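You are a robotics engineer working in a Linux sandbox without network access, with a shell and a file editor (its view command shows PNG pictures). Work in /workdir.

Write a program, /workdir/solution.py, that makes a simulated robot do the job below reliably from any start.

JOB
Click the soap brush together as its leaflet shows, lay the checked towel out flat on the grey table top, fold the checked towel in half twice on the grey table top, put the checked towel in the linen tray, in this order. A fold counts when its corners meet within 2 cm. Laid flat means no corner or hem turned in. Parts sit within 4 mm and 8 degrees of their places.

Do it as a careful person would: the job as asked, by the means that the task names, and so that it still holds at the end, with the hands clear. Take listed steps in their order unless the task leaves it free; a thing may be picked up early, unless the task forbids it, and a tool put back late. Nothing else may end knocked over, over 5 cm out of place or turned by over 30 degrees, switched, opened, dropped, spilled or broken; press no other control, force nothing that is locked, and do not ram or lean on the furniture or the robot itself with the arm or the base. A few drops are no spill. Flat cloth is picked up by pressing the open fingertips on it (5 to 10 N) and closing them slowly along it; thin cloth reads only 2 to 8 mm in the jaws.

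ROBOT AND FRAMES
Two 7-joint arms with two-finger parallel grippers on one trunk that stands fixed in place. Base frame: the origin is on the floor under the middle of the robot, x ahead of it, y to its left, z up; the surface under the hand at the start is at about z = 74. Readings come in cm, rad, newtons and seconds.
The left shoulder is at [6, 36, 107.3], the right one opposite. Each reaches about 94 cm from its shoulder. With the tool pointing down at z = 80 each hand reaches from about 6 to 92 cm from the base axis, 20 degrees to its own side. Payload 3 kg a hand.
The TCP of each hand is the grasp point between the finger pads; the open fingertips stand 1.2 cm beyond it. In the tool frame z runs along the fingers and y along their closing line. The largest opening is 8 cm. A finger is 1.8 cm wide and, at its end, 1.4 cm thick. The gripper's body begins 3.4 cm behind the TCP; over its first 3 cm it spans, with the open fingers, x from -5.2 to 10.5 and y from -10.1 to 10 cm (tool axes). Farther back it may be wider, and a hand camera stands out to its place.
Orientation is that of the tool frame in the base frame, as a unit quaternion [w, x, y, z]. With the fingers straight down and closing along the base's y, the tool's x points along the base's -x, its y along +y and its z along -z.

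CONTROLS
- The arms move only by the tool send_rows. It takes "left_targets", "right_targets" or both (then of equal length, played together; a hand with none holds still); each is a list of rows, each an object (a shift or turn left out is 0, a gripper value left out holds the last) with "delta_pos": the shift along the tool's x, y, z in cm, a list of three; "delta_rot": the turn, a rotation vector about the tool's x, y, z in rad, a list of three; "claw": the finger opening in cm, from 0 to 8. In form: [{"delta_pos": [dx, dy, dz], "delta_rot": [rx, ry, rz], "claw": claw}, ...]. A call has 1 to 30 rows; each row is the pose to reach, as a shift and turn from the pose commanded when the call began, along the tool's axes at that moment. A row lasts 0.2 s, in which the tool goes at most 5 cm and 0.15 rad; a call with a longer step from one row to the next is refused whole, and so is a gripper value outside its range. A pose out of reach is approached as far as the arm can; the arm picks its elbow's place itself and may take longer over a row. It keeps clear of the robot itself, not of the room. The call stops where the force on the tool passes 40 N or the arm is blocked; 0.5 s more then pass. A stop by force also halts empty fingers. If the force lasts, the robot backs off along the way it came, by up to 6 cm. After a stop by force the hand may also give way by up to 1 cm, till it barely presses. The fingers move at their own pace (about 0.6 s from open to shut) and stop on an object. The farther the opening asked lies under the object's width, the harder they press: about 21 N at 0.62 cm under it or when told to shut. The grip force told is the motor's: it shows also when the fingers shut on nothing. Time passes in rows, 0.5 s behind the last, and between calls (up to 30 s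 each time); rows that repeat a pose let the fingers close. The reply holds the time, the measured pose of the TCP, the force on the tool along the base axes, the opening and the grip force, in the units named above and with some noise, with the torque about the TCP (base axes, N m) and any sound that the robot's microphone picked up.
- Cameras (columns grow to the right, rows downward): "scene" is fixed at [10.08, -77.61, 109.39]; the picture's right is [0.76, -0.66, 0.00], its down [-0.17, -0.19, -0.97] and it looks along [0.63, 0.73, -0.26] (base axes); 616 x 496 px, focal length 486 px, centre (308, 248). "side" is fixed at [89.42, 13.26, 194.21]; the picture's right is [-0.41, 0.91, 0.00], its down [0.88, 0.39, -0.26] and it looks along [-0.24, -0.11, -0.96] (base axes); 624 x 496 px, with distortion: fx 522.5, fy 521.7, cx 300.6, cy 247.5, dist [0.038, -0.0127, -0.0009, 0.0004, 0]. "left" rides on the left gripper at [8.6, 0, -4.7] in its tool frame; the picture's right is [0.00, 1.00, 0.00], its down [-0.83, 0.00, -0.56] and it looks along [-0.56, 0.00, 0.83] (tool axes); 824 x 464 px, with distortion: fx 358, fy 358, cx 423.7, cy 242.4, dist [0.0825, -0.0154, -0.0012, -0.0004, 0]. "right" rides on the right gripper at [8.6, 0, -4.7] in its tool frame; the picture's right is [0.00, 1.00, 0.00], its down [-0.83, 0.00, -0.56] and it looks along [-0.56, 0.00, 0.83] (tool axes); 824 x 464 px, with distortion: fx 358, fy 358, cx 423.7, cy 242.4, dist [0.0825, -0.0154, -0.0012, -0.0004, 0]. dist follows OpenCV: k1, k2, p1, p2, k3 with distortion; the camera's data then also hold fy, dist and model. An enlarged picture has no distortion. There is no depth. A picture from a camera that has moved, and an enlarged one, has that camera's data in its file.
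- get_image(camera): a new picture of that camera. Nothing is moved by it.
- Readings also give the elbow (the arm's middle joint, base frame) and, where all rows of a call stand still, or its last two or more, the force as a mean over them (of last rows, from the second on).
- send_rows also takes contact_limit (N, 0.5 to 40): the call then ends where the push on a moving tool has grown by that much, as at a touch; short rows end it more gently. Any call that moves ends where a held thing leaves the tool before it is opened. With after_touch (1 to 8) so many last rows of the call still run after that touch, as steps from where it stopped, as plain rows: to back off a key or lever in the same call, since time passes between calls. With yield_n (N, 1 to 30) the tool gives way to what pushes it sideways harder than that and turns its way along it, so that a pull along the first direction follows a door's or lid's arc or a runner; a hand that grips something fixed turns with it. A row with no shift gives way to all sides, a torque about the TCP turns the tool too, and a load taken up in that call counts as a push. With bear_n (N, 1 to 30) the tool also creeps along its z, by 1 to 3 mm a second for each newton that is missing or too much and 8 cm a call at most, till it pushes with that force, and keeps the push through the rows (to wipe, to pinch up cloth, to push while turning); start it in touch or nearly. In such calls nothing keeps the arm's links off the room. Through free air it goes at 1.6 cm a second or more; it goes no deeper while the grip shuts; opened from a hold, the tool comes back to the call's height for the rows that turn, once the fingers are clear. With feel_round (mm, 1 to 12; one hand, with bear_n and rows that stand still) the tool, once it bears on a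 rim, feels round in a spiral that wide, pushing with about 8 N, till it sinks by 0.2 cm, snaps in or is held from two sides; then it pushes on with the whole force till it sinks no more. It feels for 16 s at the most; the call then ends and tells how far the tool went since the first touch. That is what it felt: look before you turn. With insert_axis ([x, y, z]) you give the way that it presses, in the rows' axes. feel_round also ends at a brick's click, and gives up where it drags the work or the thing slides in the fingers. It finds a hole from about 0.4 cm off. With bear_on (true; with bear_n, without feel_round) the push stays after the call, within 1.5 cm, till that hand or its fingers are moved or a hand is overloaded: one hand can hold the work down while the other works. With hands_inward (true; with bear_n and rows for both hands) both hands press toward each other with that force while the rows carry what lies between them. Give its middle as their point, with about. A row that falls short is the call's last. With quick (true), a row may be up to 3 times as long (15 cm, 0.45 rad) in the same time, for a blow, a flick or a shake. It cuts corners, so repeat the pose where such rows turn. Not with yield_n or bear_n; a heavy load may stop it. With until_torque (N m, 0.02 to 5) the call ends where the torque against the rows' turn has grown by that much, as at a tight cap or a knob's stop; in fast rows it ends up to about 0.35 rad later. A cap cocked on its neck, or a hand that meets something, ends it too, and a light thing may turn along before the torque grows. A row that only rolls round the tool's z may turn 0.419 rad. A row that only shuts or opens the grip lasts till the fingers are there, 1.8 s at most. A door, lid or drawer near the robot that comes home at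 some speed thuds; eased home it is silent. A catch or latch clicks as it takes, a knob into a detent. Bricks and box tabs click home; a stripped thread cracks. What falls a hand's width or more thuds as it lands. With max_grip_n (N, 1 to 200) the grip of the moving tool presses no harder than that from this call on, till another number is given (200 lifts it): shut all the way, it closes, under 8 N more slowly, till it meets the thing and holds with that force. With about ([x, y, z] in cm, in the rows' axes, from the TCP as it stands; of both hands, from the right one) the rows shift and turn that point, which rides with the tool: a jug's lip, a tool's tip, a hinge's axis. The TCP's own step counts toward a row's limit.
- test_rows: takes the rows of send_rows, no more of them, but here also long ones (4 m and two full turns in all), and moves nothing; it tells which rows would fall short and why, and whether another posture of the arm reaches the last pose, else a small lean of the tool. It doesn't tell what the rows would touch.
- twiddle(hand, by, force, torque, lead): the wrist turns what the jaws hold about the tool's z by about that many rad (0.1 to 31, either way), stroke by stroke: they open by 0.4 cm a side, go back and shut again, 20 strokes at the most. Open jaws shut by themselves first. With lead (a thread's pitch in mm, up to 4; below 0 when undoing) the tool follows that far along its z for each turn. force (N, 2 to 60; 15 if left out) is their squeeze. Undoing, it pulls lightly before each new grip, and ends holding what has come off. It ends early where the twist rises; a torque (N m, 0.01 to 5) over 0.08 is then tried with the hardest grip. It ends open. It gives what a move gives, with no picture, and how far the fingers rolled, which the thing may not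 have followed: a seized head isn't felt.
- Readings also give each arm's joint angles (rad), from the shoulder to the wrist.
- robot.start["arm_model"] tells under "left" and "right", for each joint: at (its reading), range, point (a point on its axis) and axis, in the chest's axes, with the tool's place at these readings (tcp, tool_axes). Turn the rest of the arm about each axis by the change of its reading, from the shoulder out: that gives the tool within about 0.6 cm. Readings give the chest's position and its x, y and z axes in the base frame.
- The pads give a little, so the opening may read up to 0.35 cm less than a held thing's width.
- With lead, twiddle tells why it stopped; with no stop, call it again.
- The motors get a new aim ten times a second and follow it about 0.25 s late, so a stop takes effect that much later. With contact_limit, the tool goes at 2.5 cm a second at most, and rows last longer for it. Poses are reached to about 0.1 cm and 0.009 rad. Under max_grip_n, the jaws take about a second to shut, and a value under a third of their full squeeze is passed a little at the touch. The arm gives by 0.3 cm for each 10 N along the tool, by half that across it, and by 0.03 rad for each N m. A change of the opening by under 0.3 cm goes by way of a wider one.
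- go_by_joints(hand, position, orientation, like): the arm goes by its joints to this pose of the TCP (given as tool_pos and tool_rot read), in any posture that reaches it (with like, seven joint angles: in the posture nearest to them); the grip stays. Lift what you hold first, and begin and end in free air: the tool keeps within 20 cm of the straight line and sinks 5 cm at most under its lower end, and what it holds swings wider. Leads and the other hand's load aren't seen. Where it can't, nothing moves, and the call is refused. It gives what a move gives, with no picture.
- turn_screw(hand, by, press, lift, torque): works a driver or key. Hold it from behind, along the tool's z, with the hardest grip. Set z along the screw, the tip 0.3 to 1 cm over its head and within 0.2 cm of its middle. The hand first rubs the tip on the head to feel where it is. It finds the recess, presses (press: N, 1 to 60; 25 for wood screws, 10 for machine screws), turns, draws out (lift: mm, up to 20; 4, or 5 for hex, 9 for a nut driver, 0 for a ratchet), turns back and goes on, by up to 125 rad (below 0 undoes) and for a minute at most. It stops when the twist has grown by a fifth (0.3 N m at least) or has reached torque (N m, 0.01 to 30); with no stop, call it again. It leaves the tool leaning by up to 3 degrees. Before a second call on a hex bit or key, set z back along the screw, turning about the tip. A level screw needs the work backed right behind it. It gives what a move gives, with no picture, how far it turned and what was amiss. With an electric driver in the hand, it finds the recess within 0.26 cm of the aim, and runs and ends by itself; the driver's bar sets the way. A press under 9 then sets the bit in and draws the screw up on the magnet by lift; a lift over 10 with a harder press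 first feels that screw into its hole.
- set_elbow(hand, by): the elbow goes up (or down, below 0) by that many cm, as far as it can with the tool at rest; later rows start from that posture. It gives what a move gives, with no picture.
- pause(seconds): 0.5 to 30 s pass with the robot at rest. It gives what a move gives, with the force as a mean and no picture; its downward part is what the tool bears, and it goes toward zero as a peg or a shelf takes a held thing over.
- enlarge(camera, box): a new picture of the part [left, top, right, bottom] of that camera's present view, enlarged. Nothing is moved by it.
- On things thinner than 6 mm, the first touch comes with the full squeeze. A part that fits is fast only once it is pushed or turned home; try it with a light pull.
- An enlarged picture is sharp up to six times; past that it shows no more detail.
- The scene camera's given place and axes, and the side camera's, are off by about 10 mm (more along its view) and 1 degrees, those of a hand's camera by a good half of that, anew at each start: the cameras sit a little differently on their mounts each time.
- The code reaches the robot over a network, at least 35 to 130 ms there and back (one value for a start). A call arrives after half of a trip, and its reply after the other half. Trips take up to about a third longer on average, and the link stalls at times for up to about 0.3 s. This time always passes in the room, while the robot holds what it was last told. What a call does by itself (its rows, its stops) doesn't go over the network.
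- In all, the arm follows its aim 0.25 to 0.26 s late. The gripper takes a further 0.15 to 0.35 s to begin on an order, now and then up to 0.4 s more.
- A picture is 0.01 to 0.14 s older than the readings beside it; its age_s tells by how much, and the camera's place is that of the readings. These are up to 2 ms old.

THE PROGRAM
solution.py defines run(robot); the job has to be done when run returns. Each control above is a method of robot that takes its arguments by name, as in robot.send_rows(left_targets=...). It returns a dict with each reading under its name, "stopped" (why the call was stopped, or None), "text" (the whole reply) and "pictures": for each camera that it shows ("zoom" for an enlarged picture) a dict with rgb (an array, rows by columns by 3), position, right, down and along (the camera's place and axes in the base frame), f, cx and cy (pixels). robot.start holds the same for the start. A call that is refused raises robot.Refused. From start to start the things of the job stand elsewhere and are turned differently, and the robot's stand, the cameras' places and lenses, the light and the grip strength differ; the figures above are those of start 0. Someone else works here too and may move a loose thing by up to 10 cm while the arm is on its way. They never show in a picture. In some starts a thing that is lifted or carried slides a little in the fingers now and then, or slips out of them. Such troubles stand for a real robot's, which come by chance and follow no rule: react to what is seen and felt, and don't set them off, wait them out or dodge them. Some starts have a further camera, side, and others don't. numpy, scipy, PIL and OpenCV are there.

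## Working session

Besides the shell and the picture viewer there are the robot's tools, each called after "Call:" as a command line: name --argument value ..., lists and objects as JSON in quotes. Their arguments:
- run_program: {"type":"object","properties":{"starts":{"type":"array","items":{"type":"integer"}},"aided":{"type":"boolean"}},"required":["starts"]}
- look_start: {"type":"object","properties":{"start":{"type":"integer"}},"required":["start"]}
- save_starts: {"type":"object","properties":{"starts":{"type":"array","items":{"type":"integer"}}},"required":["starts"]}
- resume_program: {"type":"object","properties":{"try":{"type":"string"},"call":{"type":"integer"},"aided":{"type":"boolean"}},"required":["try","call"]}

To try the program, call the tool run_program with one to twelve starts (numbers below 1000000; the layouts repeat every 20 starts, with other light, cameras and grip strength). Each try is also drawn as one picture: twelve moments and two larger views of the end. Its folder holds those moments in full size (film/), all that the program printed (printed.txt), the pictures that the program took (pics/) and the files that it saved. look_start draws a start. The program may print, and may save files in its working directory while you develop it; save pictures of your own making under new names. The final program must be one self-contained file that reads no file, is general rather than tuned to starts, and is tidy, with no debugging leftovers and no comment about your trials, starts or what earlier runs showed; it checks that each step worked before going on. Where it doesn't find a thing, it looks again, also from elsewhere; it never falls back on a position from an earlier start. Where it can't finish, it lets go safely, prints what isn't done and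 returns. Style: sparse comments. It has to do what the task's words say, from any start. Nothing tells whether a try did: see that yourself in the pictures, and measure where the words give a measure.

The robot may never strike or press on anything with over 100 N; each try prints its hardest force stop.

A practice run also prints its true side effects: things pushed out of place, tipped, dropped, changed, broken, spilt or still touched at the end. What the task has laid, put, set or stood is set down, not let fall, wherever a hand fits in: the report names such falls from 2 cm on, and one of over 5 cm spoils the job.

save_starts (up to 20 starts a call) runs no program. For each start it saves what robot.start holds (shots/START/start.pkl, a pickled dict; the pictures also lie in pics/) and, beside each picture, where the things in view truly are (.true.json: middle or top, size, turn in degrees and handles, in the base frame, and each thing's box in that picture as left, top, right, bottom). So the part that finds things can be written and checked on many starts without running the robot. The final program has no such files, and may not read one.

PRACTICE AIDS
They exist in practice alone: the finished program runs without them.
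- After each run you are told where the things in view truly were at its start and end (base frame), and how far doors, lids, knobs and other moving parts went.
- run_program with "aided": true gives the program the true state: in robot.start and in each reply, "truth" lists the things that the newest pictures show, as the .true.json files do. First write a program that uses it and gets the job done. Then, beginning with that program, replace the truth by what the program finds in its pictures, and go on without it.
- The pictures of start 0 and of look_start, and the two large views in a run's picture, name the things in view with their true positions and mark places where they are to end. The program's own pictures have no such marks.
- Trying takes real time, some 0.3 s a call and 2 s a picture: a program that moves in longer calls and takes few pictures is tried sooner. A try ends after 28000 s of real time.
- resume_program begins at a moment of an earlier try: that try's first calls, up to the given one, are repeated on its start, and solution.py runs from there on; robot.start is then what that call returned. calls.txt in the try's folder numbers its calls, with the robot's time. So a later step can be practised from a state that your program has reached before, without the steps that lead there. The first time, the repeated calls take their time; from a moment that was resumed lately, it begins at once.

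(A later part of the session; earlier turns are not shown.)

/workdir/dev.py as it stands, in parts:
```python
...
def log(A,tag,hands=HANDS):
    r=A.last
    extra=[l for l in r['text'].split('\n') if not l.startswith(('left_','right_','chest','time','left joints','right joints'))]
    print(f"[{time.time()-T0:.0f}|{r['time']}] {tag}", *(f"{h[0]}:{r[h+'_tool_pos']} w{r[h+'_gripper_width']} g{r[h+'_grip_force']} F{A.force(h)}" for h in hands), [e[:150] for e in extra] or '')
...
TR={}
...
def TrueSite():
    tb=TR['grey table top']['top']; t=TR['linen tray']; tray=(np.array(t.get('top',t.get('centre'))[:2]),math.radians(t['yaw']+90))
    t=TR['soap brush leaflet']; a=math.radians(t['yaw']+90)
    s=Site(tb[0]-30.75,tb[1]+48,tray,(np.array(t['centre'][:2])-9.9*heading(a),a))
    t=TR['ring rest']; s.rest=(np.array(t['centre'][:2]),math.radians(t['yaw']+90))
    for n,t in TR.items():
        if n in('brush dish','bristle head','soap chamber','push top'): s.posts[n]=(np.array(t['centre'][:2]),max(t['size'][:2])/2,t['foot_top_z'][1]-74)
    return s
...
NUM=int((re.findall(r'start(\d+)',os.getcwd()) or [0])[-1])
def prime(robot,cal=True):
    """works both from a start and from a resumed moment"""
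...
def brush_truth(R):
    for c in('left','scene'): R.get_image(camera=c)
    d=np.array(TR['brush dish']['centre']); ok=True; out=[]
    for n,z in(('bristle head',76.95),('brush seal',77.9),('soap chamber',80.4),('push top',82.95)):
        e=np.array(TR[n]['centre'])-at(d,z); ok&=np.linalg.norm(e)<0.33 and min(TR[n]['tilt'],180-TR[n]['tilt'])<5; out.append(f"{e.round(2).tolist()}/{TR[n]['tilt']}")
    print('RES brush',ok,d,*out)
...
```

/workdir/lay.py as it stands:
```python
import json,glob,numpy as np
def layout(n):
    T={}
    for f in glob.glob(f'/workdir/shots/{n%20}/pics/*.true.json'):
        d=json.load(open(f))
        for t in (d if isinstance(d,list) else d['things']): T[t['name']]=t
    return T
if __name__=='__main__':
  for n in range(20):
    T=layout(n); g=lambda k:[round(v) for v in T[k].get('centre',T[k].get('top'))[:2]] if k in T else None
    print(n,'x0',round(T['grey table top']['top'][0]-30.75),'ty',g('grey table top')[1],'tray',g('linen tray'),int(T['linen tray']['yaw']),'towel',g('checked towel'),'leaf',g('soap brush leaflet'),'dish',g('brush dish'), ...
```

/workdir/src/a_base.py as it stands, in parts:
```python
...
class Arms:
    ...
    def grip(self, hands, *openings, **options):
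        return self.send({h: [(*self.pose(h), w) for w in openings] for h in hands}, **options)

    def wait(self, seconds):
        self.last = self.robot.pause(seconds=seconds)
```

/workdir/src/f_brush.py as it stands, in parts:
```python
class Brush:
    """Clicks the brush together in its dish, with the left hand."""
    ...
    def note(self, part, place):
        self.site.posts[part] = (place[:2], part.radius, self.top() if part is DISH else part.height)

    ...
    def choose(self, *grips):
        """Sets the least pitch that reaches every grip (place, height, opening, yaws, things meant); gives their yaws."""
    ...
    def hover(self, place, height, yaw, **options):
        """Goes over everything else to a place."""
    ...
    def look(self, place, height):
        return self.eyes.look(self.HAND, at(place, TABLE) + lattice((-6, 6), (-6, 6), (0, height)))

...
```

```bash
cd /workdir && cat src/d_find.py src/e_cloth.py && cat dev.py solution.py brief.sh && python3 lay.py 2>/dev/null | head -40
```

```text
class Part:
    """A round part of the brush: its outline as (radius, height) and how its colour differs from the table's."""

    def __init__(self, name, profile, tone, grip=0.0, width=0.0, seat=0.0, clicks=False):
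        self.name, self.profile, self.tone = name, profile, np.array(tone, float)
        self.grip, self.width, self.seat, self.clicks = grip, width, seat, clicks
        self.radius, self.height = np.max(profile, axis=0)
        self.points = np.vstack([circle(*ring) for ring in profile])

    def outline(self, view, foot):
        """Points on the part's silhouette and their outward directions."""
        points = self.points + foot
        uv = view.pixels(points)
        hull = cv2.convexHull(uv.astype(np.float32), returnPoints=False)[:, 0]
        hull = np.append(hull, hull[0])
        run = lengths_along(uv[hull])
        rim = resampled(points[hull], run, np.linspace(0, run[-1], 64, endpoint=False))
        outward = unit(np.cross(np.roll(rim, 1, 0) - np.roll(rim, -1, 0), rim - view.eye))
        return rim, outward * np.sign(((rim - rim.mean(0)) * outward).sum())

    def fit(self, view, foot, reach=1.5):
        """The place near the given one where the outline fits best, and how well it does."""
        pixel = dist(foot, view.eye) / view.lens[0, 0]
        for span in (reach, reach / 4, reach / 16):
            rim, outward = self.outline(view, foot)
            shifts = lattice(np.linspace(-span, span, 15), np.linspace(-span, span, 15), (0,))
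            scores = view.edges(rim + shifts[:, None], max(span / 7, 2 * pixel, 0.08) * outward, self.tone)[0]
            foot = foot + shifts[scores.argmax()]
        return foot, scores.max()


DISH = Part("dish", ((4.25, 0), (4.1, 1.85), (3.95, 2.0)), (0, 0, -10))
HEAD = Part("head", ((2.7, 1.7), (2.7, 2.75), (1.75, 4.1), (1.6, 4.3)), (8, -14, -3), 3.1, 3.5, 0.8)
SEAL = Part("seal", ((2.4, 0.05), (2.4, 0.3), (2.25, 0.4)), (-4, 0, -2), -0.3, 2.15, 3.7)
CHAMBER = Part("chamber", ((2.45, 0), (2.6, 2.45), (2.05, 3.55), (1.3, 4.4)), (0, 30, 0), 1.4, 5.1, 4.2, True)
TOP = Part("push top", ((1.75, 0), (1.8, 1.1), (1.05, 1.9)), (0, 10, 0), 0.35, 3.5, 8.0, True)
PARTS = (DISH, HEAD, SEAL, CHAMBER, TOP)


def find_part(views, part, site):
    """Where the part stands on the table, if the views agree on its outline."""
    gap = 0.25 * np.hypot(*np.mgrid[-22:23, -22:23]) - part.radius
    band = np.float32(-np.sign(gap) * (np.abs(gap) < 0.6) / (gap + part.radius + 0.01))
    options = []
    for view in views:
        plan = Plan(view, (site.front + 24, site.left - 33), (28, 38), TABLE + 0.6 * part.height, 0.25)
        seen = plan.seen & site.on_table(plan.xy)
        if seen.any():
            layer = np.dstack(tones(plan.rgb, 0.5)) @ part.tone
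            spot = cv2.filter2D(np.float32(seen * np.clip(layer - np.median(layer[seen]), -2, 7)), -1, band)
            peaks = spot == ndimage.maximum_filter(spot, 13)
            feet = [at(place, TABLE) for place in plan.xy[peaks][np.argsort(-spot[peaks])[:20]]]
            for foot in [f for f in feet if site.gaps(f) > 0][:4]:
                foot = part.fit(view, foot, 2.0)[0]
                options.append((np.mean(sorted(part.fit(v, foot, 0.8)[1] for v in views)[-2:]), foot[:2]))
    DEBUG['options'] = options
    score, place = max(options, key=lambda o: o[0], default=(0, None))
    return place if score > 0.6 else None


def find_rest(view, place):
    """The middle and the bearing of the brown rest, if the seal at this place lies on it."""
    plan = Plan(view, place, (6, 6), TABLE + 0.3, 0.05)
    warm = tones(plan.rgb, 1.5)[2]
    brown = opened(plan.seen & (warm > np.median(warm[plan.seen]) + 0.4), 3)
    if brown.sum() * plan.cell ** 2 < 12:
        return None
    pieces = blobs(closed(brown, 10))
    box = cv2.boxPoints(cv2.minAreaRect(plan.xy[pieces[0]].astype(np.float32))).astype(float)
    angle = wrap(bearing(max(box[1] - box[0], box[2] - box[1], key=np.linalg.norm)), math.pi)
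    return (box.mean(0), angle) if dist(box.mean(0), place) < 2.0 else None


def agreed(views, lines, outward):
    """The row of points along which most views show an edge; edges at other depths shift from view to view."""
    scores, shares = np.moveaxis([view.edges(lines, outward) for view in views], 1, 0)
    seen = shares > 0.5
    return (scores * seen).sum(0) / (seen.sum(0) + 1.0)


def find_tray(views, middle=(65, 0), half=(42, 75)):
    """The middle of the wooden tray and the bearing of its long side."""
    votes = seen = 0
    for view in views:
        plan = Plan(view, middle, half, TABLE + TRAY_RIM, 0.25)
        warm = tones(plan.rgb)[2]
        votes = votes + plan.seen * np.clip((warm - np.percentile(warm[plan.seen], 20) - 0.2) / 0.3, 0, 1)
        seen = seen + plan.seen
    wood = np.float32(votes / np.maximum(seen, 1))
    offsets = -plan.cell * np.moveaxis(np.mgrid[-84:85, -84:85], 0, -1)
    options = []
    for angle in np.radians(np.arange(-90, 90, 2)):
        gap = box_gap(np.abs(offsets @ frame(angle)) - TRAY_HALF)
        band = np.float32(-np.clip(gap / 0.3, -1, 1) * (np.abs(gap) < 1.5))
        score = cv2.filter2D(wood, -1, band / band[band > 0].sum())
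        options.append((score.max(), plan.xy.reshape(-1, 2)[score.argmax()], angle))
    score, place, angle = max(options, key=lambda o: o[0])
    DEBUG['tray'] = score
    return (place, angle) if score > 0.3 else None


def find_leaflet(views, points):
    """The middle of the leaflet's foot and the bearing toward its back, from the points seen on its print."""
    points = points[(points[:, 2] > TABLE + 6) & (points[:, 2] < TABLE + LEAFLET_HEIGHT) & (np.abs(points[:, :2]).max(1) < 130)]
    options = []
    for angle in np.arange(-0.5, 0.5, 0.01):
        feet = np.sort(points[:, :2] @ heading(angle) - (points[:, 2] - TABLE) * math.tan(LEAFLET_LEAN))
        counts = np.searchsorted(feet, feet + 0.3) - np.searchsorted(feet, feet - 0.3)
        options += [(counts.max(), feet[counts.argmax()], angle)] if len(feet) else []
    count, foot, angle = max(options, default=(0, 0, 0))
    if count < 20:
        return None
    local = points[:, :2] @ frame(angle)
    printed = local[np.abs(local[:, 0] - (points[:, 2] - TABLE) * math.tan(LEAFLET_LEAN) - foot) < 0.5, 1]
    middles = np.percentile(printed, (2, 98)).mean() + np.arange(-8, 8, 0.2)
    slope = np.array([[foot + z * math.tan(LEAFLET_LEAN), 0, TABLE + z] for z in np.arange(1, 25, 0.5)])
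    axes = turn([0, 0, angle]).T
    scores = sum(agreed(views, (slope + lattice((0,), middles + side, (0,))[:, None]) @ axes, 0.4 * axes[1])
                 for side in (-LEAFLET_HALF, LEAFLET_HALF))
    DEBUG['leaf'] = (count, scores.max())
    return frame(angle) @ [foot, middles[scores.argmax()]], angle


def find_edge(views, start, end, outward, reach):
    """How far a line on the table can be shifted outward until all of it lies on the table's edge."""
    shifts, outward = np.arange(0, reach, 0.2), at(outward, 0)
    pieces = np.linspace(at(start, TABLE), at(end, TABLE), 120).reshape(12, 10, 3)
    scores = np.percentile(agreed(views, pieces + shifts[:, None, None, None] * outward, 0.4 * outward), 15, axis=1)
    first = np.argmax(scores > 0.7 * scores.max())
    DEBUG[reach] = (scores[:max(1,first-5)].max(), scores[first:first + 6].max(), scores.max())
    return shifts[first + scores[first:first + 6].argmax()]


def find_table(views, tray):
    """The x of the table's front edge and the y of its left edge, each less a margin."""
    x, y = tray + [-16, 55]
    x -= find_edge(views, (x, y - 55), (x, y + 12), (-1, 0), 30) - 1.0
    y += find_edge(views, (x, y), (x + 35, y), (0, 1), 45) - 1.0
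    return x, y


def survey(arms, eyes):
    """Looks over the table with both hands, aligns their cameras and finds what is to stay in place."""
    views = [eyes.look(h) for h in HANDS]
    arms.move({h: at(arms.pos(h), TABLE + 34) for h in HANDS})
    for x, y, distance, yaw, pitch, roll in ((78, 12, 60, 0.3, 0.3, 0), (68, 0, 50, 0.9, 0, 0.15),
                                             (64, 0, 50, -0.3, -0.45, 0.55), (58, 18, 50, -0.6, -0.8, 0.15),
                                             (52, 26, 56, 0, -0.55, 0), (70, 22, 62, 0, -0.35, 0)):
        poses = {}
        for hand in HANDS:
            rotation = turn([-SIDE[hand] * roll, 0, 0]) @ down(-SIDE[hand] * yaw, pitch)
            poses[hand] = (at((x, SIDE[hand] * y), TABLE) - rotation @ (CAMERA + distance * CAMERA_AXIS), rotation)
        arms.move(poses, hold=1)
        views += [eyes.look(h) for h in HANDS]
    eyes.mounts, points = fit_mounts(views, HANDS * (len(views) // 2))
    tray = find_tray(views[-4:]) or find_tray(views)
    leaflet = find_leaflet(views, points)
    if not tray or not leaflet:
        raise Failed("the tray or the leaflet shows in none of the views")
    return Site(*find_table(views, tray[0]), tray, leaflet), views[-6::2]


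LONG, SHORT = 47.0, 33.0


class Corner:
    """A convex point of the towel's outline."""

    def __init__(self, place, inward, flaw):
        self.place, self.inward, self.flaw = place, inward, flaw


def cloth_layers(rgb, seen, cell):
    """The masks of the green stripes in a picture and of the whole checked cloth."""
    light, green, warm = tones(rgb)
    if not seen.any():
        return seen, seen
    plain = seen & (np.abs(warm - np.median(warm[seen & (np.abs(warm) < 0.45)])) < 0.15)
    green = green - np.percentile(green[plain], 20)
    warm = warm - np.median(warm[plain])
    stripes = opened(seen & (green > 0.045) & (warm < 0.2) & (warm > -0.15 - 1.5 * green), 1)
    away = clearance(stripes) * cell
    table = plain & (away > 3.0)
    for _ in range(3):
        lift = light - spread_over(light, table, 3 / cell)
        table &= lift > -0.06
    even = np.hypot(*np.gradient(blur(light, 1.2))) < 0.012
    table = ndimage.binary_propagation(table & even, mask=even)
    white = plain & (away < 3.0) & (lift > 0.1) & ~table
    pieces = blobs(closed(stripes | opened(white, 1), 1.5 / cell))
    if not pieces:
        return stripes, np.zeros_like(seen)
    return stripes, ndimage.binary_fill_holes(max(pieces, key=lambda m: (m & stripes).sum()))


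class Cloth:
    """The towel as it shows in a plan of the table."""

    def __init__(self, plan):
        self.plan = plan
        self.stripes, self.mask = cloth_layers(plan.rgb, plan.seen, plan.cell)
        self.area = self.mask.sum() * plan.cell ** 2
        self.outline = np.zeros((0, 2))
        if self.area > 20:
            contours, _ = cv2.findContours(self.mask.astype(np.uint8), cv2.RETR_EXTERNAL, cv2.CHAIN_APPROX_NONE)
            ring = ndimage.gaussian_filter1d(plan.place(max(contours, key=len)[:, 0]), 1.5, axis=0, mode="wrap")
            run = lengths_along(ring)
            self.outline = resampled(ring, run, np.arange(0, run[-1], 0.1))
            self.middle = plan.xy[self.mask].mean(0)

    def corners(self):
        """The outline's points; the flaw tells how far each is from a square corner with straight sides."""
        ring = self.outline
        if len(ring) < 150:
            return []
        sides = {n: [np.arctan2(*(np.roll(ring, s * n, 0) - ring).T[::-1]) for s in (1, -1)] for n in (12, 25, 45)}
        angle = {n: (a - b) % (2 * math.pi) for n, (a, b) in sides.items()}
        hidden = self.plan.sample(clearance(~np.pad(self.plan.seen[1:-1, 1:-1], 1)), ring) * self.plan.cell < 1.0
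        found = []
        for i in np.flatnonzero((angle[25] == ndimage.minimum_filter1d(angle[25], 35, mode="wrap"))
                                & (angle[25] < 2.5) & ~hidden):
            bent = sum(abs(wrap(sides[12][k][i] - sides[45][k][i])) for k in (0, 1))
            found.append(Corner(ring[i], heading(sides[45][1][i] + angle[45][i] / 2),
                                abs(angle[25][i] - 1.65) + 0.7 * bent))
        return found


class Sheet:
    """The quadrilateral that fits an outline: corners near left, far left, far right, near right."""

    def __init__(self, outline):
        box = cv2.boxPoints(cv2.minAreaRect(outline.astype(np.float32))).astype(float)
        along = unit(max(box[1] - box[0], box[2] - box[1], key=np.linalg.norm))
        axes = frame(wrap(bearing(along) - math.pi / 2, math.pi))
        box = np.array([box[np.argmax(box @ axes @ signs)] for signs in ((-1, 1), (1, 1), (1, -1), (-1, -1))])
        self.corners = np.array([self.corner(outline, box[i], box[i - 1], box[i - 3]) for i in range(4)])
        a, b, c, d = self.corners
        self.middle = self.corners.mean(0)
        self.left = unit(a + b - c - d)
        self.ahead = -left_of(self.left)
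        self.lengths, self.widths = np.array([dist(a, d), dist(b, c)]), np.array([dist(a, b), dist(d, c)])
        ring = self.corners.astype(np.float32)
        self.ragged = max(abs(cv2.pointPolygonTest(ring, tuple(map(float, p)), True)) for p in outline[::3])
        self.blunt = max(np.linalg.norm(outline - p, axis=1).min() for p in self.corners)

    @staticmethod
    def corner(outline, place, *neighbours):
        """Where the two edges that run into a corner of the bounding box meet."""
        axes = np.array([unit(n - place) for n in neighbours])
        local = (outline - place) @ axes.T
        inset = np.zeros(2)
        for k in (0, 1):
            edge = local[(local[:, 1 - k] > 2.5) & (local[:, 1 - k] < 8) & (local[:, k] < 2.5), k]
            inset[k] = np.median(edge) if len(edge) else 0.0
        return place + inset @ axes
import sys,glob,time,pickle,json
for _f in sorted(glob.glob('/workdir/src/*.py')):
    exec(compile(open(_f).read(),_f,'exec'))
np.set_printoptions(precision=2,suppress=True,linewidth=200)
T0=time.time()
def truth(r):
    return {t['name']:t for t in r.get('truth',[])}
def log(A,tag,hands=HANDS):
    r=A.last
    extra=[l for l in r['text'].split('\n') if not l.startswith(('left_','right_','chest','time','left joints','right joints'))]
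    print(f"[{time.time()-T0:.0f}|{r['time']}] {tag}", *(f"{h[0]}:{r[h+'_tool_pos']} w{r[h+'_gripper_width']} g{r[h+'_grip_force']} F{A.force(h)}" for h in hands), [e[:150] for e in extra] or '')
def pj(c,p):
    d=np.array(p)-c['position']; z=d@c['along']
    return c['cx']+c['f']*(d@c['right'])/z, c['cy']+c['f']*(d@c['down'])/z, z
def zoom(robot,cam,p,half,c=None):
    c=c or robot.get_image(camera=cam)['pictures'][cam]
    u,v,z=pj(c,p); h=half*c['f']/z
    H,W=c['rgb'].shape[:2]
    return robot.enlarge(camera=cam,box=[int(max(0,u-h)),int(max(0,v-h)),int(min(W,u+h)),int(min(H,v+h))])
import builtins,os
_LOG=open('log.txt','a',buffering=1) if '/runs/' in os.getcwd() else sys.stdout
def print(*a,**k): builtins.print(*a,file=_LOG,**k)
def tw(r):
    t=truth(r).get('checked towel')
    return t and (t['own_corners'],t['lies_open'])
def loadpic(f):
    d=json.load(open(f[:-4]+'.json')); d['rgb']=cv2.imread(f)[:,:,::-1].copy(); return d

CAM=np.array([8.6,0,-4.7]); ALONG=np.array([-0.563,0,0.826])
def viewpose(target,d,yaw,pitch,roll=0):
    R=turn([roll,0,0])@down(yaw,pitch)
    return (np.array(target)-d*(R@ALONG)-R@CAM,R)
_N=[0]
def snap(A,h,tag,box=None,mount=None):
    r=A.robot.get_image(camera=h) if box is None else A.robot.enlarge(camera=h,box=box)
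    p=r['pictures'][h if box is None else 'zoom']; _N[0]+=1
    os.makedirs('d',exist_ok=True); n=f'd/{_N[0]:03d}_{tag}_{h}'
    cv2.imwrite(n+'.png',p['rgb'][:,:,::-1])
    d={k:(v.tolist() if hasattr(v,'tolist') else v) for k,v in p.items() if k!='rgb'}
    d['last']={k:v for k,v in A.last.items() if k.startswith(('left_','right_'))}; d['truth']=r.get('truth')
    json.dump(d,open(n+'.json','w'))
    TR.update(truth(r))
    return View(p,mount)
TR={}

class Spy:
    """wraps robot: logs every call, saves pictures with truth"""
    def __init__(s,robot): s.r=robot; s.start=robot.start; s.Refused=robot.Refused; s.last=robot.start; s.n=0; TR.update(truth(robot.start))
    def __getattr__(s,name):
        f=getattr(s.r,name)
        def call(**k):
            import inspect
            s.n+=1; r=f(**k); TR.update(truth(r))
            who=[fr.function for fr in inspect.stack(0)[1:7] if fr.function not in('send','move','go','grip','carry','look','run','<module>','_run_code','_run_module_as_main','wrapped','g')][:2]
            if 'left_tool_pos' in r:
                s.last=r
                hs=[h for h in HANDS if h+'_targets' in k] or HANDS
                extra=[l[:110] for l in r['text'].split('\n') if not l.startswith(('left_','right_','chest','time','left joints','right joints'))]
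                extra=['touch' if 'as much as was asked' in e else e for e in extra]
                print(f"{s.n} [{time.time()-T0:.0f}|{r['time']}] {'<'.join(who)}", *(f"{h[0]}:{np.round(r[h+'_tool_pos'],1).tolist()} w{r[h+'_gripper_width']} g{r[h+'_grip_force']:.0f} F{np.round(r[h+'_contact_force']).astype(int).tolist()}".replace(', ',',') for h in hs), *extra)
            for cam,p in r.get('pictures',{}).items():
                os.makedirs('d',exist_ok=True); n=f"d/{s.n:03d}_{who[-1] if who else 'run'}_{k['camera']}"
                cv2.imwrite(n+'.png',p['rgb'][:,:,::-1])
                d={a:(v.tolist() if hasattr(v,'tolist') else v) for a,v in p.items() if a!='rgb'}
                d['last']={a:v for a,v in s.last.items() if a.startswith(('left_','right_'))}; d['truth']=r.get('truth')
                json.dump(d,open(n+'.json','w')); CUR[0]=n
                if tw(r) and 'towel' in SHOW and tw(r)!=CUR[1]: print('     truth',str(tw(r)).replace(', ',',')); CUR[1]=tw(r)
            return r
        return call
CUR=['d/000',None]; SHOW={'towel'}
def drawcloth(c):
    im=c.plan.rgb[:,:,::-1].copy(); im[~c.plan.seen]//=2
    for p in c.plan.pixel(c.outline[::4]): cv2.circle(im,tuple(np.int32(p).tolist()),0,(255,0,255),-1)
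    for k in c.corners():
        a,b=(tuple(np.int32(c.plan.pixel(p)).tolist()) for p in (k.place,k.place+3*k.inward))
        cv2.line(im,a,b,(0,0,255),1); cv2.putText(im,f'{k.flaw:.1f}',a,0,0.5,(255,0,0),2)
    return im
def hook():
    ci=Cloth.__init__
    def wrapped(self,plan,*a,**k):
        ci(self,plan,*a,**k); im=drawcloth(self)
        if len(self.outline)>100:
            h=Sheet(self.outline); print(f'     sheet mid {h.middle} L{h.lengths} W{h.widths} rag {h.ragged:.1f} blunt {h.blunt:.1f} area {self.area:.0f}')
        if 'checked towel' in TR:
            for i,p in enumerate(TR['checked towel']['own_corners']):
                q=tuple(np.int32(plan.pixel(plan.view.slide(p,plan.z))).tolist()); cv2.circle(im,q,5,(0,255,255),1); cv2.putText(im,str(i),(q[0]-16,q[1]+14),0,0.5,(0,255,255),2)
        cv2.imwrite(CUR[0]+'_plan.jpg',im)
        np.savez_compressed(CUR[0]+'_plan.npz',rgb=plan.rgb,seen=plan.seen,origin=plan.origin,cell=plan.cell,z=plan.z,eye=plan.view.eye)
    Cloth.__init__=wrapped
def TrueSite():
    tb=TR['grey table top']['top']; t=TR['linen tray']; tray=(np.array(t.get('top',t.get('centre'))[:2]),math.radians(t['yaw']+90))
    t=TR['soap brush leaflet']; a=math.radians(t['yaw']+90)
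    s=Site(tb[0]-30.75,tb[1]+48,tray,(np.array(t['centre'][:2])-9.9*heading(a),a))
    t=TR['ring rest']; s.rest=(np.array(t['centre'][:2]),math.radians(t['yaw']+90))
    for n,t in TR.items():
        if n in('brush dish','bristle head','soap chamber','push top'): s.posts[n]=(np.array(t['centre'][:2]),max(t['size'][:2])/2,t['foot_top_z'][1]-74)
    return s
def xcal(A,E):
    V=[E.look(h) for h in HANDS]
    A.move({h:at(A.pos(h),108) for h in HANDS})
    for x,y,d,yaw,pitch,roll in [(78,12,60,0.3,0.3,0),(68,0,50,0.9,0.0,0.15),(64,0,50,-0.3,-0.45,0.55),(58,18,50,-0.6,-0.8,0.15),(52,26,56,0,-0.55,0),(70,22,62,0,-0.35,0)]:
        A.move({h:viewpose([x,SIDE[h]*y,74],d,-SIDE[h]*yaw,pitch,-SIDE[h]*roll) for h in HANDS},hold=1)
        V+=[E.look(h) for h in HANDS]
    E.mounts,P=fit_mounts(V,HANDS*7); print('mounts',E.mounts); pickle.dump(E.mounts,open(f'/workdir/cache/m{NUM}.pkl','wb'))
def sidepic(robot,p,half=28):
    return zoom(robot,'scene',p,half,robot.start['pictures'].get('scene'))

import re,traceback
sys.path.insert(0,'/workdir')
NUM=int((re.findall(r'start(\d+)',os.getcwd()) or [0])[-1])
def prime(robot,cal=True):
    """works both from a start and from a resumed moment"""
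    import lay
    TR.update(lay.layout(NUM)); TR.update(json.load(open('/workdir/cache/leaf.json')).get(str(NUM%20),{}))
    hook(); R=Spy(robot)
    if 'arm_model' not in robot.start or 'left' not in robot.start.get('pictures',{}) or 'right' not in robot.start.get('pictures',{}):
        st=dict(R.pause(seconds=0.5)); st['arm_model']=pickle.load(open(f'/workdir/shots/{NUM%20}/start.pkl','rb'))['arm_model']
        st['pictures']={h:R.get_image(camera=h)['pictures'][h] for h in HANDS}; R.start=st
    A=Arms(R); E=Eyes(R,A); f=f'/workdir/cache/m{NUM}.pkl'
    if os.path.exists(f): E.mounts=pickle.load(open(f,'rb'))
    elif cal: xcal(A,E)
    return R,A,E
def guarded(f):
    def run(robot):
        try: f(robot)
        except Exception: print(traceback.format_exc()[-900:])
    return run
def clear_parts(A):
    """dev: shove everything that is in the towel's way to the left edge"""
    S=TrueSite(); lim=S.tray[0][1]+13+48
    for name,z,w in (('push top',1.5,6),('soap chamber',2.6,8),('bristle head',4.2,6),('brush dish',2.3,4)):
        p,r,top=S.posts[name]
        if p[1]-r>lim+3: continue
        c=lattice(S.front+np.arange(5,34),S.left-np.arange(r+0.5,14),(74,)); ok=S.gaps(c,(name,))>r+1.5
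        to=c[np.argmax(c[:,1]-100*~ok-0.01*abs(c[:,0]-p[0]))][:2]; off=np.array([-3.7*(r>4),0])
        rot=A.leaned('left',at(max(p,to,key=lambda q:q[0])+off,74+z+8),down(-1.57))[1]
        A.go('left',(at(p+off,86),rot),at(p+off,74+z),claw=w); A.grip(['left'],0,max_grip_n=25)
        A.go('left',at(p+off,80+z),at(to+off,80+z),at(to+off,74+z)); A.grip(['left'],min(w,A.width('left')+1.5)); A.go('left',at(to+off,86))
        TR[name]['centre'][:2]=to.tolist(); S.posts[name]=(to,r,top)
def own(R):
    R.get_image(camera='scene'); return np.array(TR['checked towel']['own_corners'])
def variant():
    n=int(open('/workdir/cache/n').read()); open('/workdir/cache/n','w').write(str(n+1)); print('VARIANT',n); return n
def spread():
    C=np.array(TR['checked towel']['own_corners'])[:,:2]
    return f"01 {C[1]-C[0]} 32 {C[2]-C[3]} 30 {C[0]-C[3]} 21 {C[1]-C[2]} max {max(dist(a,b) for a in C for b in C):.1f}"
def traced(obj,*names):
    for n in names:
        def g(*a,f=getattr(obj,n),n=n,**k):
            v=f(*a,**k); print('   ',n,'->',v); return v
        setattr(obj,n,g)
DEBUG={}
def loadview(f,mounts=None):
    d=loadpic(f); d={k:(np.array(v) if isinstance(v,list) and k!='truth' else v) for k,v in d.items()}
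    L=d['last']; hand=min(HANDS,key=lambda h:dist(L[h+'_tool_pos'],d['position']))
    class FA(Arms):
        def __init__(s): s.last=L
    class FR:
        def get_image(s,camera): return {'pictures':{camera:d}}
    E=Eyes.__new__(Eyes); E.arms=FA(); E.robot=FR(); E.mounts=mounts or {h:np.zeros(6) for h in HANDS}
    v=E.look(hand); v.hand=hand; v.truth={t['name']:t for t in d['truth'] or []}; v.arms=E.arms; return v
def surveyed(n):
    d=f"/workdir/runs/0{22 if n<10 else 23}_start{n}"; fs=sorted(glob.glob(d+'/d/*xcal*.png'))
    V=[loadview(f) for f in fs]; c=f'/workdir/cache/sv{n}.pkl'
    if not os.path.exists(c): pickle.dump(fit_mounts(V,[v.hand for v in V]),open(c,'wb'))
    M,P=pickle.load(open(c,'rb')); import lay; T=lay.layout(n); T.update(json.load(open('/workdir/cache/leaf.json')).get(str(n),{}))
    for v in V: v.remount(M[v.hand]); T.update(v.truth)
    return V,M,P,T
def DEBUG_PRINT(*a): print('   >',*(round(float(v),2) if isinstance(v,(float,np.floating)) else v for v in a))
def brush_truth(R):
    for c in('left','scene'): R.get_image(camera=c)
    d=np.array(TR['brush dish']['centre']); ok=True; out=[]
    for n,z in(('bristle head',76.95),('brush seal',77.9),('soap chamber',80.4),('push top',82.95)):
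        e=np.array(TR[n]['centre'])-at(d,z); ok&=np.linalg.norm(e)<0.33 and min(TR[n]['tilt'],180-TR[n]['tilt'])<5; out.append(f"{e.round(2).tolist()}/{TR[n]['tilt']}")
    print('RES brush',ok,d,*out)
def begin(robot):
    import lay
    TR.update(lay.layout(NUM)); hook(); R=Spy(robot); A=Arms(R); E=Eyes(R,A); S,V=survey(A,E)
    pickle.dump(E.mounts,open(f'/workdir/cache/m{NUM}.pkl','wb')); return R,A,E,S,V
exec(open('/workdir/dev.py').read())
@guarded
def run(robot):
    SHOW.clear(); R,A,E,S,V=begin(robot); B=Brush(A,E,S)
    try: B.assemble(V)
    finally: brush_truth(R)
#!/bin/bash
cd /workdir; for d in runs/$1_*; do echo "== $d"; grep -E "${2:-RES|LOST|Error|Lost|->|reach|stopped|room}" $d/log.txt | sed -E 's/ F\[[^]]*\]//g; s/(\.[0-9])[0-9]{3,}/\1/g; s/approached as far as the arm can//; s/stops so far[^N]*N?//' | cut -c1-${3:-170}; done
0 x0 42 ty 5 tray [72, -29] -92 towel [64, 4] leaf None dish [68, 30] rest [66, 46] head [56, 48] ch [46, 46] top [47, 17]
1 x0 47 ty -10 tray [72, -42] -99 towel [64, -16] leaf None dish [69, 8] rest [66, 25] head [54, 17] ch [56, 32] top [78, 17]
2 x0 47 ty -10 tray [72, -40] -83 towel [68, -12] leaf None dish [65, 19] rest [81, 18] head [50, 15] ch [59, 31] top [61, 9]
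3 x0 42 ty 5 tray [66, -27] -89 towel [66, 2] leaf [92, 23] dish [68, 29] rest [72, 46] head [60, 42] ch [48, 40] top [53, 50]
4 x0 47 ty -5 tray [79, -37] -101 towel [64, -11] leaf None dish [63, 22] rest [78, 34] head [54, 22] ch [78, 17] top [54, 32]
5 x0 37 ty -10 tray [60, -43] -85 towel [63, -12] leaf [86, 11] dish [62, 18] rest [67, 29] head [50, 22] ch [55, 33] top [47, 30]
6 x0 52 ty 0 tray [83, -32] -93 towel [70, -1] leaf None dish [85, 30] rest [79, 41] head [72, 30] ch [58, 38] top [59, 20]
7 x0 42 ty 0 tray [62, -30] -85 towel [67, -1] leaf None dish [74, 19] rest [69, 41] head [67, 32] ch [56, 26] top [46, 40]
8 x0 42 ty -5 tray [64, -35] -82 towel [58, -8] leaf [90, 10] dish [65, 16] rest [83, 37] head [56, 31] ch [71, 28] top [54, 22]
9 x0 42 ty 0 tray [72, -31] -83 towel [61, -4] leaf None dish [69, 16] rest [69, 36] head [50, 16] ch [53, 45] top [70, 44]
10 x0 32 ty -10 tray [53, -42] -87 towel [56, -8] leaf [80, 12] dish [52, 22] rest [62, 33] head [60, 7] ch [38, 12] top [35, 24]
11 x0 47 ty 5 tray [72, -24] -93 towel [65, 3] leaf [96, 15] dish [62, 50] rest [82, 44] head [50, 36] ch [63, 24] top [58, 32]
12 x0 32 ty -10 tray [51, -40] -82 towel [52, -12] leaf [83, 7] dish [62, 17] rest [61, 31] head [41, 31] ch [49, 22] top [38, 17]
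13 x0 42 ty -10 tray [72, -42] -93 towel [66, -9] leaf None dish [72, 10] rest [70, 30] head [58, 26] ch [55, 15] top [73, 22]
14 x0 37 ty -10 tray [63, -42] -80 towel [66, -7] leaf [88, 10] dish [62, 20] rest [74, 35] head [71, 17] ch [51, 6] top [47, 13]
15 x0 42 ty -5 tray [74, -39] -87 towel [58, -9] leaf [91, 10] dish [61, 16] rest [60, 30] head [49, 25] ch [70, 28] top [48, 35]
16 x0 47 ty 5 tray [70, -30] -95 towel [68, -1] leaf None dish [70, 36] rest [82, 43] head [57, 30] ch [70, 25] top [51, 44]
17 x0 47 ty -5 tray [68, -40] -91 towel [65, -4] leaf None dish [73, 24] rest [86, 38] head [54, 18] ch [60, 34] top [66, 13]
18 x0 42 ty -15 tray [74, -50] -87 towel [63, -15] leaf [92, 2] dish [52, 3] rest [72, 26] head [59, 20] ch [63, 30] top [66, 7]
19 x0 52 ty -5 tray [74, -40] -94 towel [73, -2] leaf None dish [82, 12] rest [83, 29] head [58, 32] ch [71, 14] top [62, 24]
```

```bash
cd /workdir && grep -n -i -B3 -A3 "pop" runs/024_start6/log.txt | cut -c1-420; grep -l -i "pop" runs/*/log.txt; grep -h -E "felt|touch (push|chamber)" runs/024_*/log.txt | cut -c1-150; cat runs/024_start6/printed.txt | head -20; grep -h "feel\|felt" -B1 runs/024_start0/log.txt | cut -c1-400
```

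```text
69-77 [104|91.9] put_on<mount l:[85.2,29.2,85.9] w3.48 g33 F[0,0,1]
70-78 [106|94.2] put_on<mount l:[85.4,29.3,83.9] w3.48 g33 F[0,0,-2] touch
71-   > touch push top [0.19 0.03 0.36] 
72:79 [134|111.3] put_on<mount l:[85.3,29.5,83.3] w3.48 g32 F[-2,-2,8] the left tool went since the first touch: [-0.12, 0.19, -0.56] heard: snap, pop
73:   > felt push top [ 0.1   0.22 -0.29] snap, pop
74-80 [136|113.0] put_on<mount l:[85.3,29.5,83.3] w5.05 g0 F[0,0,0]
75-81 [137|114.6] hover<sits l:[85.1,29.6,89.6] w7.97 g0 F[0,-1,1]
76-   > sits push top [0.12 0.01] 0.76
runs/006_start3/log.txt
runs/024_start6/log.txt
   > touch chamber [0.1  0.04 0.16] 
   > felt chamber [0.12 0.03 0.05] snap
   > touch push top [0.02 0.02 0.25] snap
   > touch chamber [ 0.29  0.13 -0.03] 
   > felt chamber [ 0.3   0.15 -0.14] snap
   > touch push top [ 0.09 -0.    0.54] 
   > felt push top [-0.04  0.12 -0.03] snap
   > touch chamber [-0.02  0.08  0.08] snap
   > touch push top [-0.04  0.01  0.26] snap
   > touch chamber [0.07 0.07 0.74] 
   > felt chamber [0.11 0.04 0.11] snap
   > touch push top [-0.1  -0.1   0.32] 
   > felt push top [-0.04 -0.11 -0.15] snap
   > touch chamber [0.07 0.12 0.16] snap
   > touch push top [0.19 0.03 0.36] 
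   > felt push top [ 0.1   0.22 -0.29] snap, pop
   > touch chamber [-0.05  0.05 -0.07] snap
   > touch push top [ 0.06 -0.   -0.1 ] snap
110 [144|147.5] put_on<mount l:[67.7,29.9,80.8] w5.07 g21 F[0,1,1] the left tool went since the first touch: [0.01, -0.01, -0.06] heard: snap stopped in row 5 (left hand): it sank and bears again, or is held from two sides; the commanded pose is now th
   > felt chamber [0.12 0.03 0.05] snap
```

```bash
cd /workdir && grep -n -i -B6 -A6 "pop" runs/006_start3/log.txt | cut -c1-330; grep RES runs/024_*/log.txt; ls runs/024_start6; sed -n 55,75p runs/024_start6/log.txt | cut -c1-200
```

```text
31-{'name': 'soap chamber', 'centre': [68.7, 29.2, 80.4], 'size': [5.2, 5.2, 4.4], 'yaw': -73.0, 'tilt': 0, 'foot_top_z': [78.2, 82.6]}
32-[124|70.1] push top gripped l:[52.58, 49.61, 75.39] w3.48 g40.5 F[-0.01 -0.07  0.08] 
33-[130|73.3] over l:[68.15, 29.19, 85.31] w3.48 g41.0 F[-0.4  0.6 -0.2] 
34-{'name': 'push top', 'centre': [68.4, 29.2, 84.9], 'size': [3.6, 3.6, 1.9], 'yaw': -117.0, 'tilt': 0, 'foot_top_z': [83.9, 85.8]}
35-[134|75.6] touch l:[68.57, 29.3, 83.79] w3.48 g41.0 F[-0.2  0.5 -0.1] ["stopped in row 4 (left hand): the force on the tool changed by as much as was asked; the commanded pose now lies on the row's line, as far along as th"]
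36-{'name': 'push top', 'centre': [68.8, 29.3, 83.4], 'size': [3.6, 3.6, 1.9], 'yaw': -117.0, 'tilt': 0, 'foot_top_z': [82.4, 84.3]}
37:[140|77.9] pushed l:[68.76, 29.23, 83.26] w3.48 g40.8 F[-3.43  0.17 14.96] ['heard: snap, pop']
38-{'name': 'push top', 'centre': [69.0, 29.2, 82.9], 'size': [3.6, 3.6, 1.9], 'yaw': -116.0, 'tilt': 3, 'foot_top_z': [81.8, 84.0]}
39-[144|81.0] left l:[68.6, 29.25, 88.95] w5.96 g0.1 F[ 0.6  0.5 -0.2] 
40-{'name': 'push top', 'centre': [68.7, 29.2, 83.0], 'size': [3.6, 3.6, 1.9], 'yaw': -116.0, 'tilt': 0, 'foot_top_z': [82.1, 84.0]}
runs/024_start0/log.txt:RES brush True [67.7 29.8 75. ] [-0.1, 0.1, -0.05]/0 [0.0, 0.0, 0.0]/0 [-0.1, 0.1, 0.0]/0 [-0.1, 0.1, -0.05]/0
runs/024_start17/log.txt:RES brush True [73.2 23.3 75. ] [0.2, 0.0, -0.05]/0 [0.2, -0.1, 0.0]/0 [0.2, 0.0, 0.0]/0 [0.2, 0.0, -0.05]/0
runs/024_start19/log.txt:RES brush True [82.  11.7 75. ] [-0.1, -0.1, -0.05]/0 [-0.1, -0.1, 0.0]/0 [-0.1, -0.1, 0.0]/0 [-0.1, -0.1, -0.05]/0
runs/024_start4/log.txt:RES brush True [63.1 21.3 75. ] [0.0, -0.2, -0.05]/0 [0.0, -0.2, 0.0]/0 [0.0, -0.2, 0.0]/0 [0.0, -0.2, -0.05]/0
runs/024_start6/log.txt:RES brush True [85.5 29.4 75. ] [-0.2, 0.1, -0.05]/0 [-0.2, 0.1, 0.0]/0 [-0.2, 0.1, -0.1]/0 [-0.2, 0.1, -0.05]/0
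runs/024_start9/log.txt:RES brush True [69.5 16.3 75. ] [0.1, 0.0, -0.05]/0 [0.2, 0.0, 0.0]/0 [0.1, 0.0, 0.0]/0 [0.1, 0.0, -0.05]/0
calls.txt
d
film
film.png
log.txt
pics
printed.txt
solution.py
64 [88|74.1] put_on<mount l:[85.3,29.4,83.6] w5.11 g33 F[0,-1,0]
65 [90|76.5] put_on<mount l:[85.3,29.5,81.0] w5.11 g33 F[0,0,-1] heard: snap touch
   > touch chamber [0.07 0.12 0.16] snap
66 [91|77.7] put_on<mount l:[85.3,29.4,81.0] w6.73 g0 F[0,0,0]
67 [92|79.3] hover<sits l:[85.1,29.6,88.9] w8.0 g0 F[0,-2,1]
   > sits chamber [-0.07 -0.19] 0.78
69 [94|82.3] hover<fetch l:[58.6,20.5,82.0] w5.77 g0 F[0,0,0]
   > sight push top [58.73 20.39] [-0.07  0.04] 0.83
71 [96|83.5] fetch<mount l:[58.8,20.3,77.9] w5.77 g0 F[-1,0,0]
72 [97|85.0] fetch<mount l:[58.8,20.3,75.5] w5.77 g0 F[-1,0,-1]
   > before grip push top [-0.16 -0.03] 0.76 0.24
74 [99|86.8] fetch<mount l:[58.8,20.3,75.5] w3.48 g33 F[1,0,-1]
75 [102|90.8] hover<put_on l:[85.2,29.4,88.8] w3.48 g33 F[-1,0,0]
   > sight chamber [85.19 29.35] [-0.07 -0.16] 0.78
77 [104|91.9] put_on<mount l:[85.2,29.2,85.9] w3.48 g33 F[0,0,1]
78 [106|94.2] put_on<mount l:[85.4,29.3,83.9] w3.48 g33 F[0,0,-2] touch
   > touch push top [0.19 0.03 0.36] 
79 [134|111.3] put_on<mount l:[85.3,29.5,83.3] w3.48 g32 F[-2,-2,8] the left tool went since the first touch: [-0.12, 0.19, -0.56] heard: snap, pop
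   > felt push top [ 0.1   0.22 -0.29] snap, pop
80 [136|113.0] put_on<mount l:[85.3,29.5,83.3] w5.05 g0 F[0,0,0]
81 [137|114.6] hover<sits l:[85.1,29.6,89.6] w7.97 g0 F[0,-1,1]
```

```bash
cd /workdir && tail -3 runs/024_start6/calls.txt | cut -c1-150; cat > solution.py <<'EOF'
exec(open('/workdir/dev.py').read())
@guarded
def run(robot):
    SHOW.clear(); R,A,E=prime(robot); brush_truth(R); S=TrueSite(); S.posts={}; B=Brush(A,E,S)
    B.stack=list(PARTS); place=np.array(TR['push top']['centre'][:2]); B.note(DISH,place)
    yaw,=B.choose((place,8.35,5.8,B.YAWS,(DISH,)))
    B.hover(place,12,yaw,claw=5.8); A.wait(2); log(A,'free',['left']); B.go((place,8.35)); A.grip(['left'],0)
    E.look('left'); B.go((place,9.35),speed=4); A.wait(2); log(A,'lift',['left']); E.look('left'); brush_truth(R)
    B.go((place,7.8),speed=2,contact_limit=3); brush_truth(R)
    A.grip(['left'],None,None,None,bear_n=8); brush_truth(R)
    B.go((place,9.35),speed=4); A.wait(2); log(A,'lift',['left']); E.look('left'); brush_truth(R)
    B.go((place,7.8),speed=2,contact_limit=3); A.grip(['left'],6); B.go((place,14)); brush_truth(R)
EOF
```

```text
82 114.7 s enlarge
83 114.8 s get_image
84 114.9 s get_image
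```

Call:
resume_program --try "024_start6" --call 82 --aided true

```text
start 6: the program ran to its end; ended at 138 s after 31 calls; force stops 0; side effects: none; picture: runs/025_start6/film.png
truly, at the start (base frame, cm): brush dish middle [84.9, 29.7, 75.0], turned -11.0 degrees; bristle head middle [71.8, 30.5, 76.1], turned 73.0 degrees; brush seal middle [79.2, 40.6, 74.9], turned -115.0 degrees; soap chamber middle [58.2, 37.7, 76.2], turned -156.0 degrees; push top middle [58.7, 20.5, 74.9], turned 173.0 degrees; checked towel middle [70.1, -0.8, 75.8], its own corners [[67.8, 10.9, 74.1], [75.4, 3.3, 74.2], [78.1, 2.9, 74.1], [57.5, -7.1, 74.1]], 23% lying open; grey table top top [82.7, 0.2, 74.0], turned -90.0 degrees; linen tray top [83.0, -31.9, 74.6], turned -93.0 degrees; ring rest middle [79.2, 40.6, 74.3], turned -115.0 degrees; linen tray middle [83.0, -31.9, 75.4], turned -93.0 degrees
truly, at the end (base frame, cm): brush dish middle [85.5, 29.4, 75.0], turned -14.0 degrees; bristle head middle [85.3, 29.5, 76.9], turned 78.0 degrees; brush seal middle [85.3, 29.5, 77.9], turned -87.0 degrees; soap chamber middle [85.3, 29.4, 80.5], turned -155.0 degrees; push top middle [85.3, 29.4, 83.0], turned 175.0 degrees; checked towel middle [70.1, -0.8, 75.8], its own corners [[67.8, 10.9, 74.1], [75.4, 3.3, 74.2], [78.1, 2.9, 74.1], [57.5, -7.1, 74.1]], 23% lying open; grey table top top [82.7, 0.2, 74.0], turned -90.0 degrees; linen tray top [83.0, -31.9, 74.6], turned -93.0 degrees; soap brush leaflet middle [102.5, 24.2, 87.3], turned -89.0 degrees; ring rest middle [79.3, 40.7, 74.3], turned -115.0 degrees; dish drainer leaflet middle [98.4, 22.2, 54.3], turned -90.0 degrees
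```

```bash
cd /workdir && cut -c1-200 runs/025_*/log.txt; ls runs/025_*/d
```

```text
1 [95|115.8] prime l:[85.2,29.6,89.6] w7.95 g0 F[0,0,0] r:[37.9,-46.2,110.2] w8.03 g0 F[0,1,1]
RES brush True [85.5 29.4 75. ] [-0.2, 0.1, -0.05]/0 [-0.2, 0.1, 0.0]/0 [-0.2, 0.1, -0.1]/0 [-0.2, 0.1, -0.05]/0
6 [99|118.1] hover l:[85.2,29.4,87.2] w5.78 g0 F[-1,0,0]
7 [100|120.7] wait l:[85.2,29.4,87.2] w5.78 g0 F[-1,0,0] r:[37.9,-46.2,110.2] w8.03 g0 F[0,-1,-1]
[100|120.7] free l:[85.21, 29.45, 87.21] w5.78 g0.0 F[ 0.17  0.05 -0.2 ] 
8 [100|121.5]  l:[85.3,29.6,83.8] w5.78 g0 F[0,1,1]
9 [102|123.2]  l:[85.2,29.5,83.6] w3.46 g32 F[0,0,3]
11 [104|124.3]  l:[85.3,29.5,84.5] w3.46 g33 F[-1,0,-1]
12 [106|126.9] wait l:[85.3,29.5,84.5] w3.46 g33 F[0,-1,-1] r:[37.9,-46.2,110.2] w8.03 g0 F[0,0,0]
[106|126.9] lift l:[85.27, 29.51, 84.52] w3.46 g32.7 F[-0.03  0.08 -0.55] 
RES brush False [85.5 29.4 75. ] [-0.2, 0.1, -0.05]/0 [-0.2, 0.1, 0.0]/0 [-0.2, 0.1, 0.9]/0 [-0.2, 0.1, 0.95]/0
16 [110|128.7]  l:[85.3,29.5,83.7] w3.46 g33 F[0,0,0] touch
RES brush True [85.5 29.4 75. ] [-0.2, 0.1, -0.05]/0 [-0.2, 0.1, 0.0]/0 [-0.2, 0.1, 0.1]/0 [-0.2, 0.1, 0.05]/0
19 [113|130.2]  l:[85.4,29.5,83.5] w3.46 g33 F[-2,0,6]
RES brush True [85.5 29.4 75. ] [-0.1, 0.1, -0.05]/0 [-0.1, 0.1, 0.0]/0 [-0.1, 0.1, -0.1]/0 [-0.1, 0.1, -0.05]/0
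22 [116|131.4]  l:[85.2,29.6,84.2] w3.46 g33 F[-1,-1,0]
23 [117|134.0] wait l:[85.2,29.5,84.2] w3.46 g33 F[-1,0,0] r:[37.9,-46.2,110.2] w8.03 g0 F[0,0,0]
[117|134.0] lift l:[85.23, 29.54, 84.2] w3.46 g33.4 F[ 0.14 -0.11 -0.55] 
RES brush False [85.5 29.4 75. ] [-0.2, 0.1, -0.05]/0 [-0.2, 0.1, 0.0]/0 [-0.2, 0.1, 0.6]/0 [-0.2, 0.1, 0.65]/0
27 [122|135.8]  l:[85.3,29.4,83.7] w3.46 g33 F[0,0,1] touch
28 [123|137.0]  l:[85.3,29.4,83.6] w5.99 g0 F[0,-1,1]
29 [123|138.0]  l:[85.3,29.4,89.2] w5.99 g0 F[0,0,0]
RES brush True [85.5 29.4 75. ] [-0.2, 0.1, -0.05]/0 [-0.2, 0.1, 0.0]/0 [-0.2, 0.0, 0.1]/0 [-0.2, 0.0, 0.05]/0
002_prime_left.json
002_prime_left.png
003_prime_right.json
003_prime_right.png
004_brush_truth_left.json
004_brush_truth_left.png
005_brush_truth_scene.json
005_brush_truth_scene.png
010_run_left.json
010_run_left.png
013_run_left.json
013_run_left.png
014_brush_truth_left.json
014_brush_truth_left.png
015_brush_truth_scene.json
015_brush_truth_scene.png
017_brush_truth_left.json
017_brush_truth_left.png
018_brush_truth_scene.json
018_brush_truth_scene.png
020_brush_truth_left.json
020_brush_truth_left.png
021_brush_truth_scene.json
021_brush_truth_scene.png
024_run_left.json
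024_run_left.png
025_brush_truth_left.json
025_brush_truth_left.png
026_brush_truth_scene.json
026_brush_truth_scene.png
030_brush_truth_left.json
030_brush_truth_left.png
031_brush_truth_scene.json
031_brush_truth_scene.png
```

```bash
cd /workdir && cat > solution.py <<'EOF'
exec(open('/workdir/dev.py').read())
@guarded
def run(robot):
    SHOW.clear(); R,A,E=prime(robot); brush_truth(R); S=TrueSite(); S.posts={}; B=Brush(A,E,S)
    B.stack=list(PARTS); place=np.array(TR['push top']['centre'][:2]); B.note(DISH,place)
    yaw,=B.choose((place,5.6,7.4,B.YAWS,(DISH,)))
    def lift(z):
        E.look('left'); B.go((place,z+1),speed=4); A.wait(2); log(A,'lift',['left']); E.look('left'); brush_truth(R)
        B.go((place,z-0.5),speed=2,contact_limit=3)
    for z,w in ((8.35,5.8),(5.6,7.4)):
        B.hover(place,12,yaw,claw=w); A.wait(2); log(A,'free',['left']); B.go((place,z)); A.grip(['left'],0)
        lift(z)
        if NUM==6:
          for f in (10,14):
            A.grip(['left'],*[None]*8,bear_n=f); lift(z)
        A.grip(['left'],w); B.go((place,14))
    brush_truth(R)
EOF
```

```text
(no output)
```

Call:
resume_program --try "024_start6" --call 82 --aided true

```text
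start 6: the program ran to its end; ended at 176 s after 65 calls; force stops 0; side effects: none; picture: runs/026_start6/film.png
truly, at the start (base frame, cm): brush dish middle [84.9, 29.7, 75.0], turned -11.0 degrees; bristle head middle [71.8, 30.5, 76.1], turned 73.0 degrees; brush seal middle [79.2, 40.6, 74.9], turned -115.0 degrees; soap chamber middle [58.2, 37.7, 76.2], turned -156.0 degrees; push top middle [58.7, 20.5, 74.9], turned 173.0 degrees; checked towel middle [70.1, -0.8, 75.8], its own corners [[67.8, 10.9, 74.1], [75.4, 3.3, 74.2], [78.1, 2.9, 74.1], [57.5, -7.1, 74.1]], 23% lying open; grey table top top [82.7, 0.2, 74.0], turned -90.0 degrees; linen tray top [83.0, -31.9, 74.6], turned -93.0 degrees; ring rest middle [79.2, 40.6, 74.3], turned -115.0 degrees; linen tray middle [83.0, -31.9, 75.4], turned -93.0 degrees
truly, at the end (base frame, cm): brush dish middle [85.0, 29.5, 75.0], turned -14.0 degrees; bristle head middle [84.9, 29.5, 76.9], turned 77.0 degrees; brush seal middle [84.9, 29.6, 77.9], turned -88.0 degrees; soap chamber middle [84.9, 29.5, 80.4], turned -155.0 degrees; push top middle [84.9, 29.5, 82.9], turned 175.0 degrees; checked towel middle [70.1, -0.8, 75.8], its own corners [[67.8, 10.9, 74.1], [75.4, 3.3, 74.2], [78.1, 2.9, 74.1], [57.5, -7.1, 74.1]], 23% lying open; grey table top top [82.7, 0.2, 74.0], turned -90.0 degrees; linen tray top [83.0, -31.9, 74.6], turned -93.0 degrees; soap brush leaflet middle [102.5, 24.2, 87.3], turned -89.0 degrees; ring rest middle [79.3, 40.7, 74.3], turned -115.0 degrees; dish drainer leaflet middle [98.4, 22.2, 54.3], turned -90.0 degrees
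```

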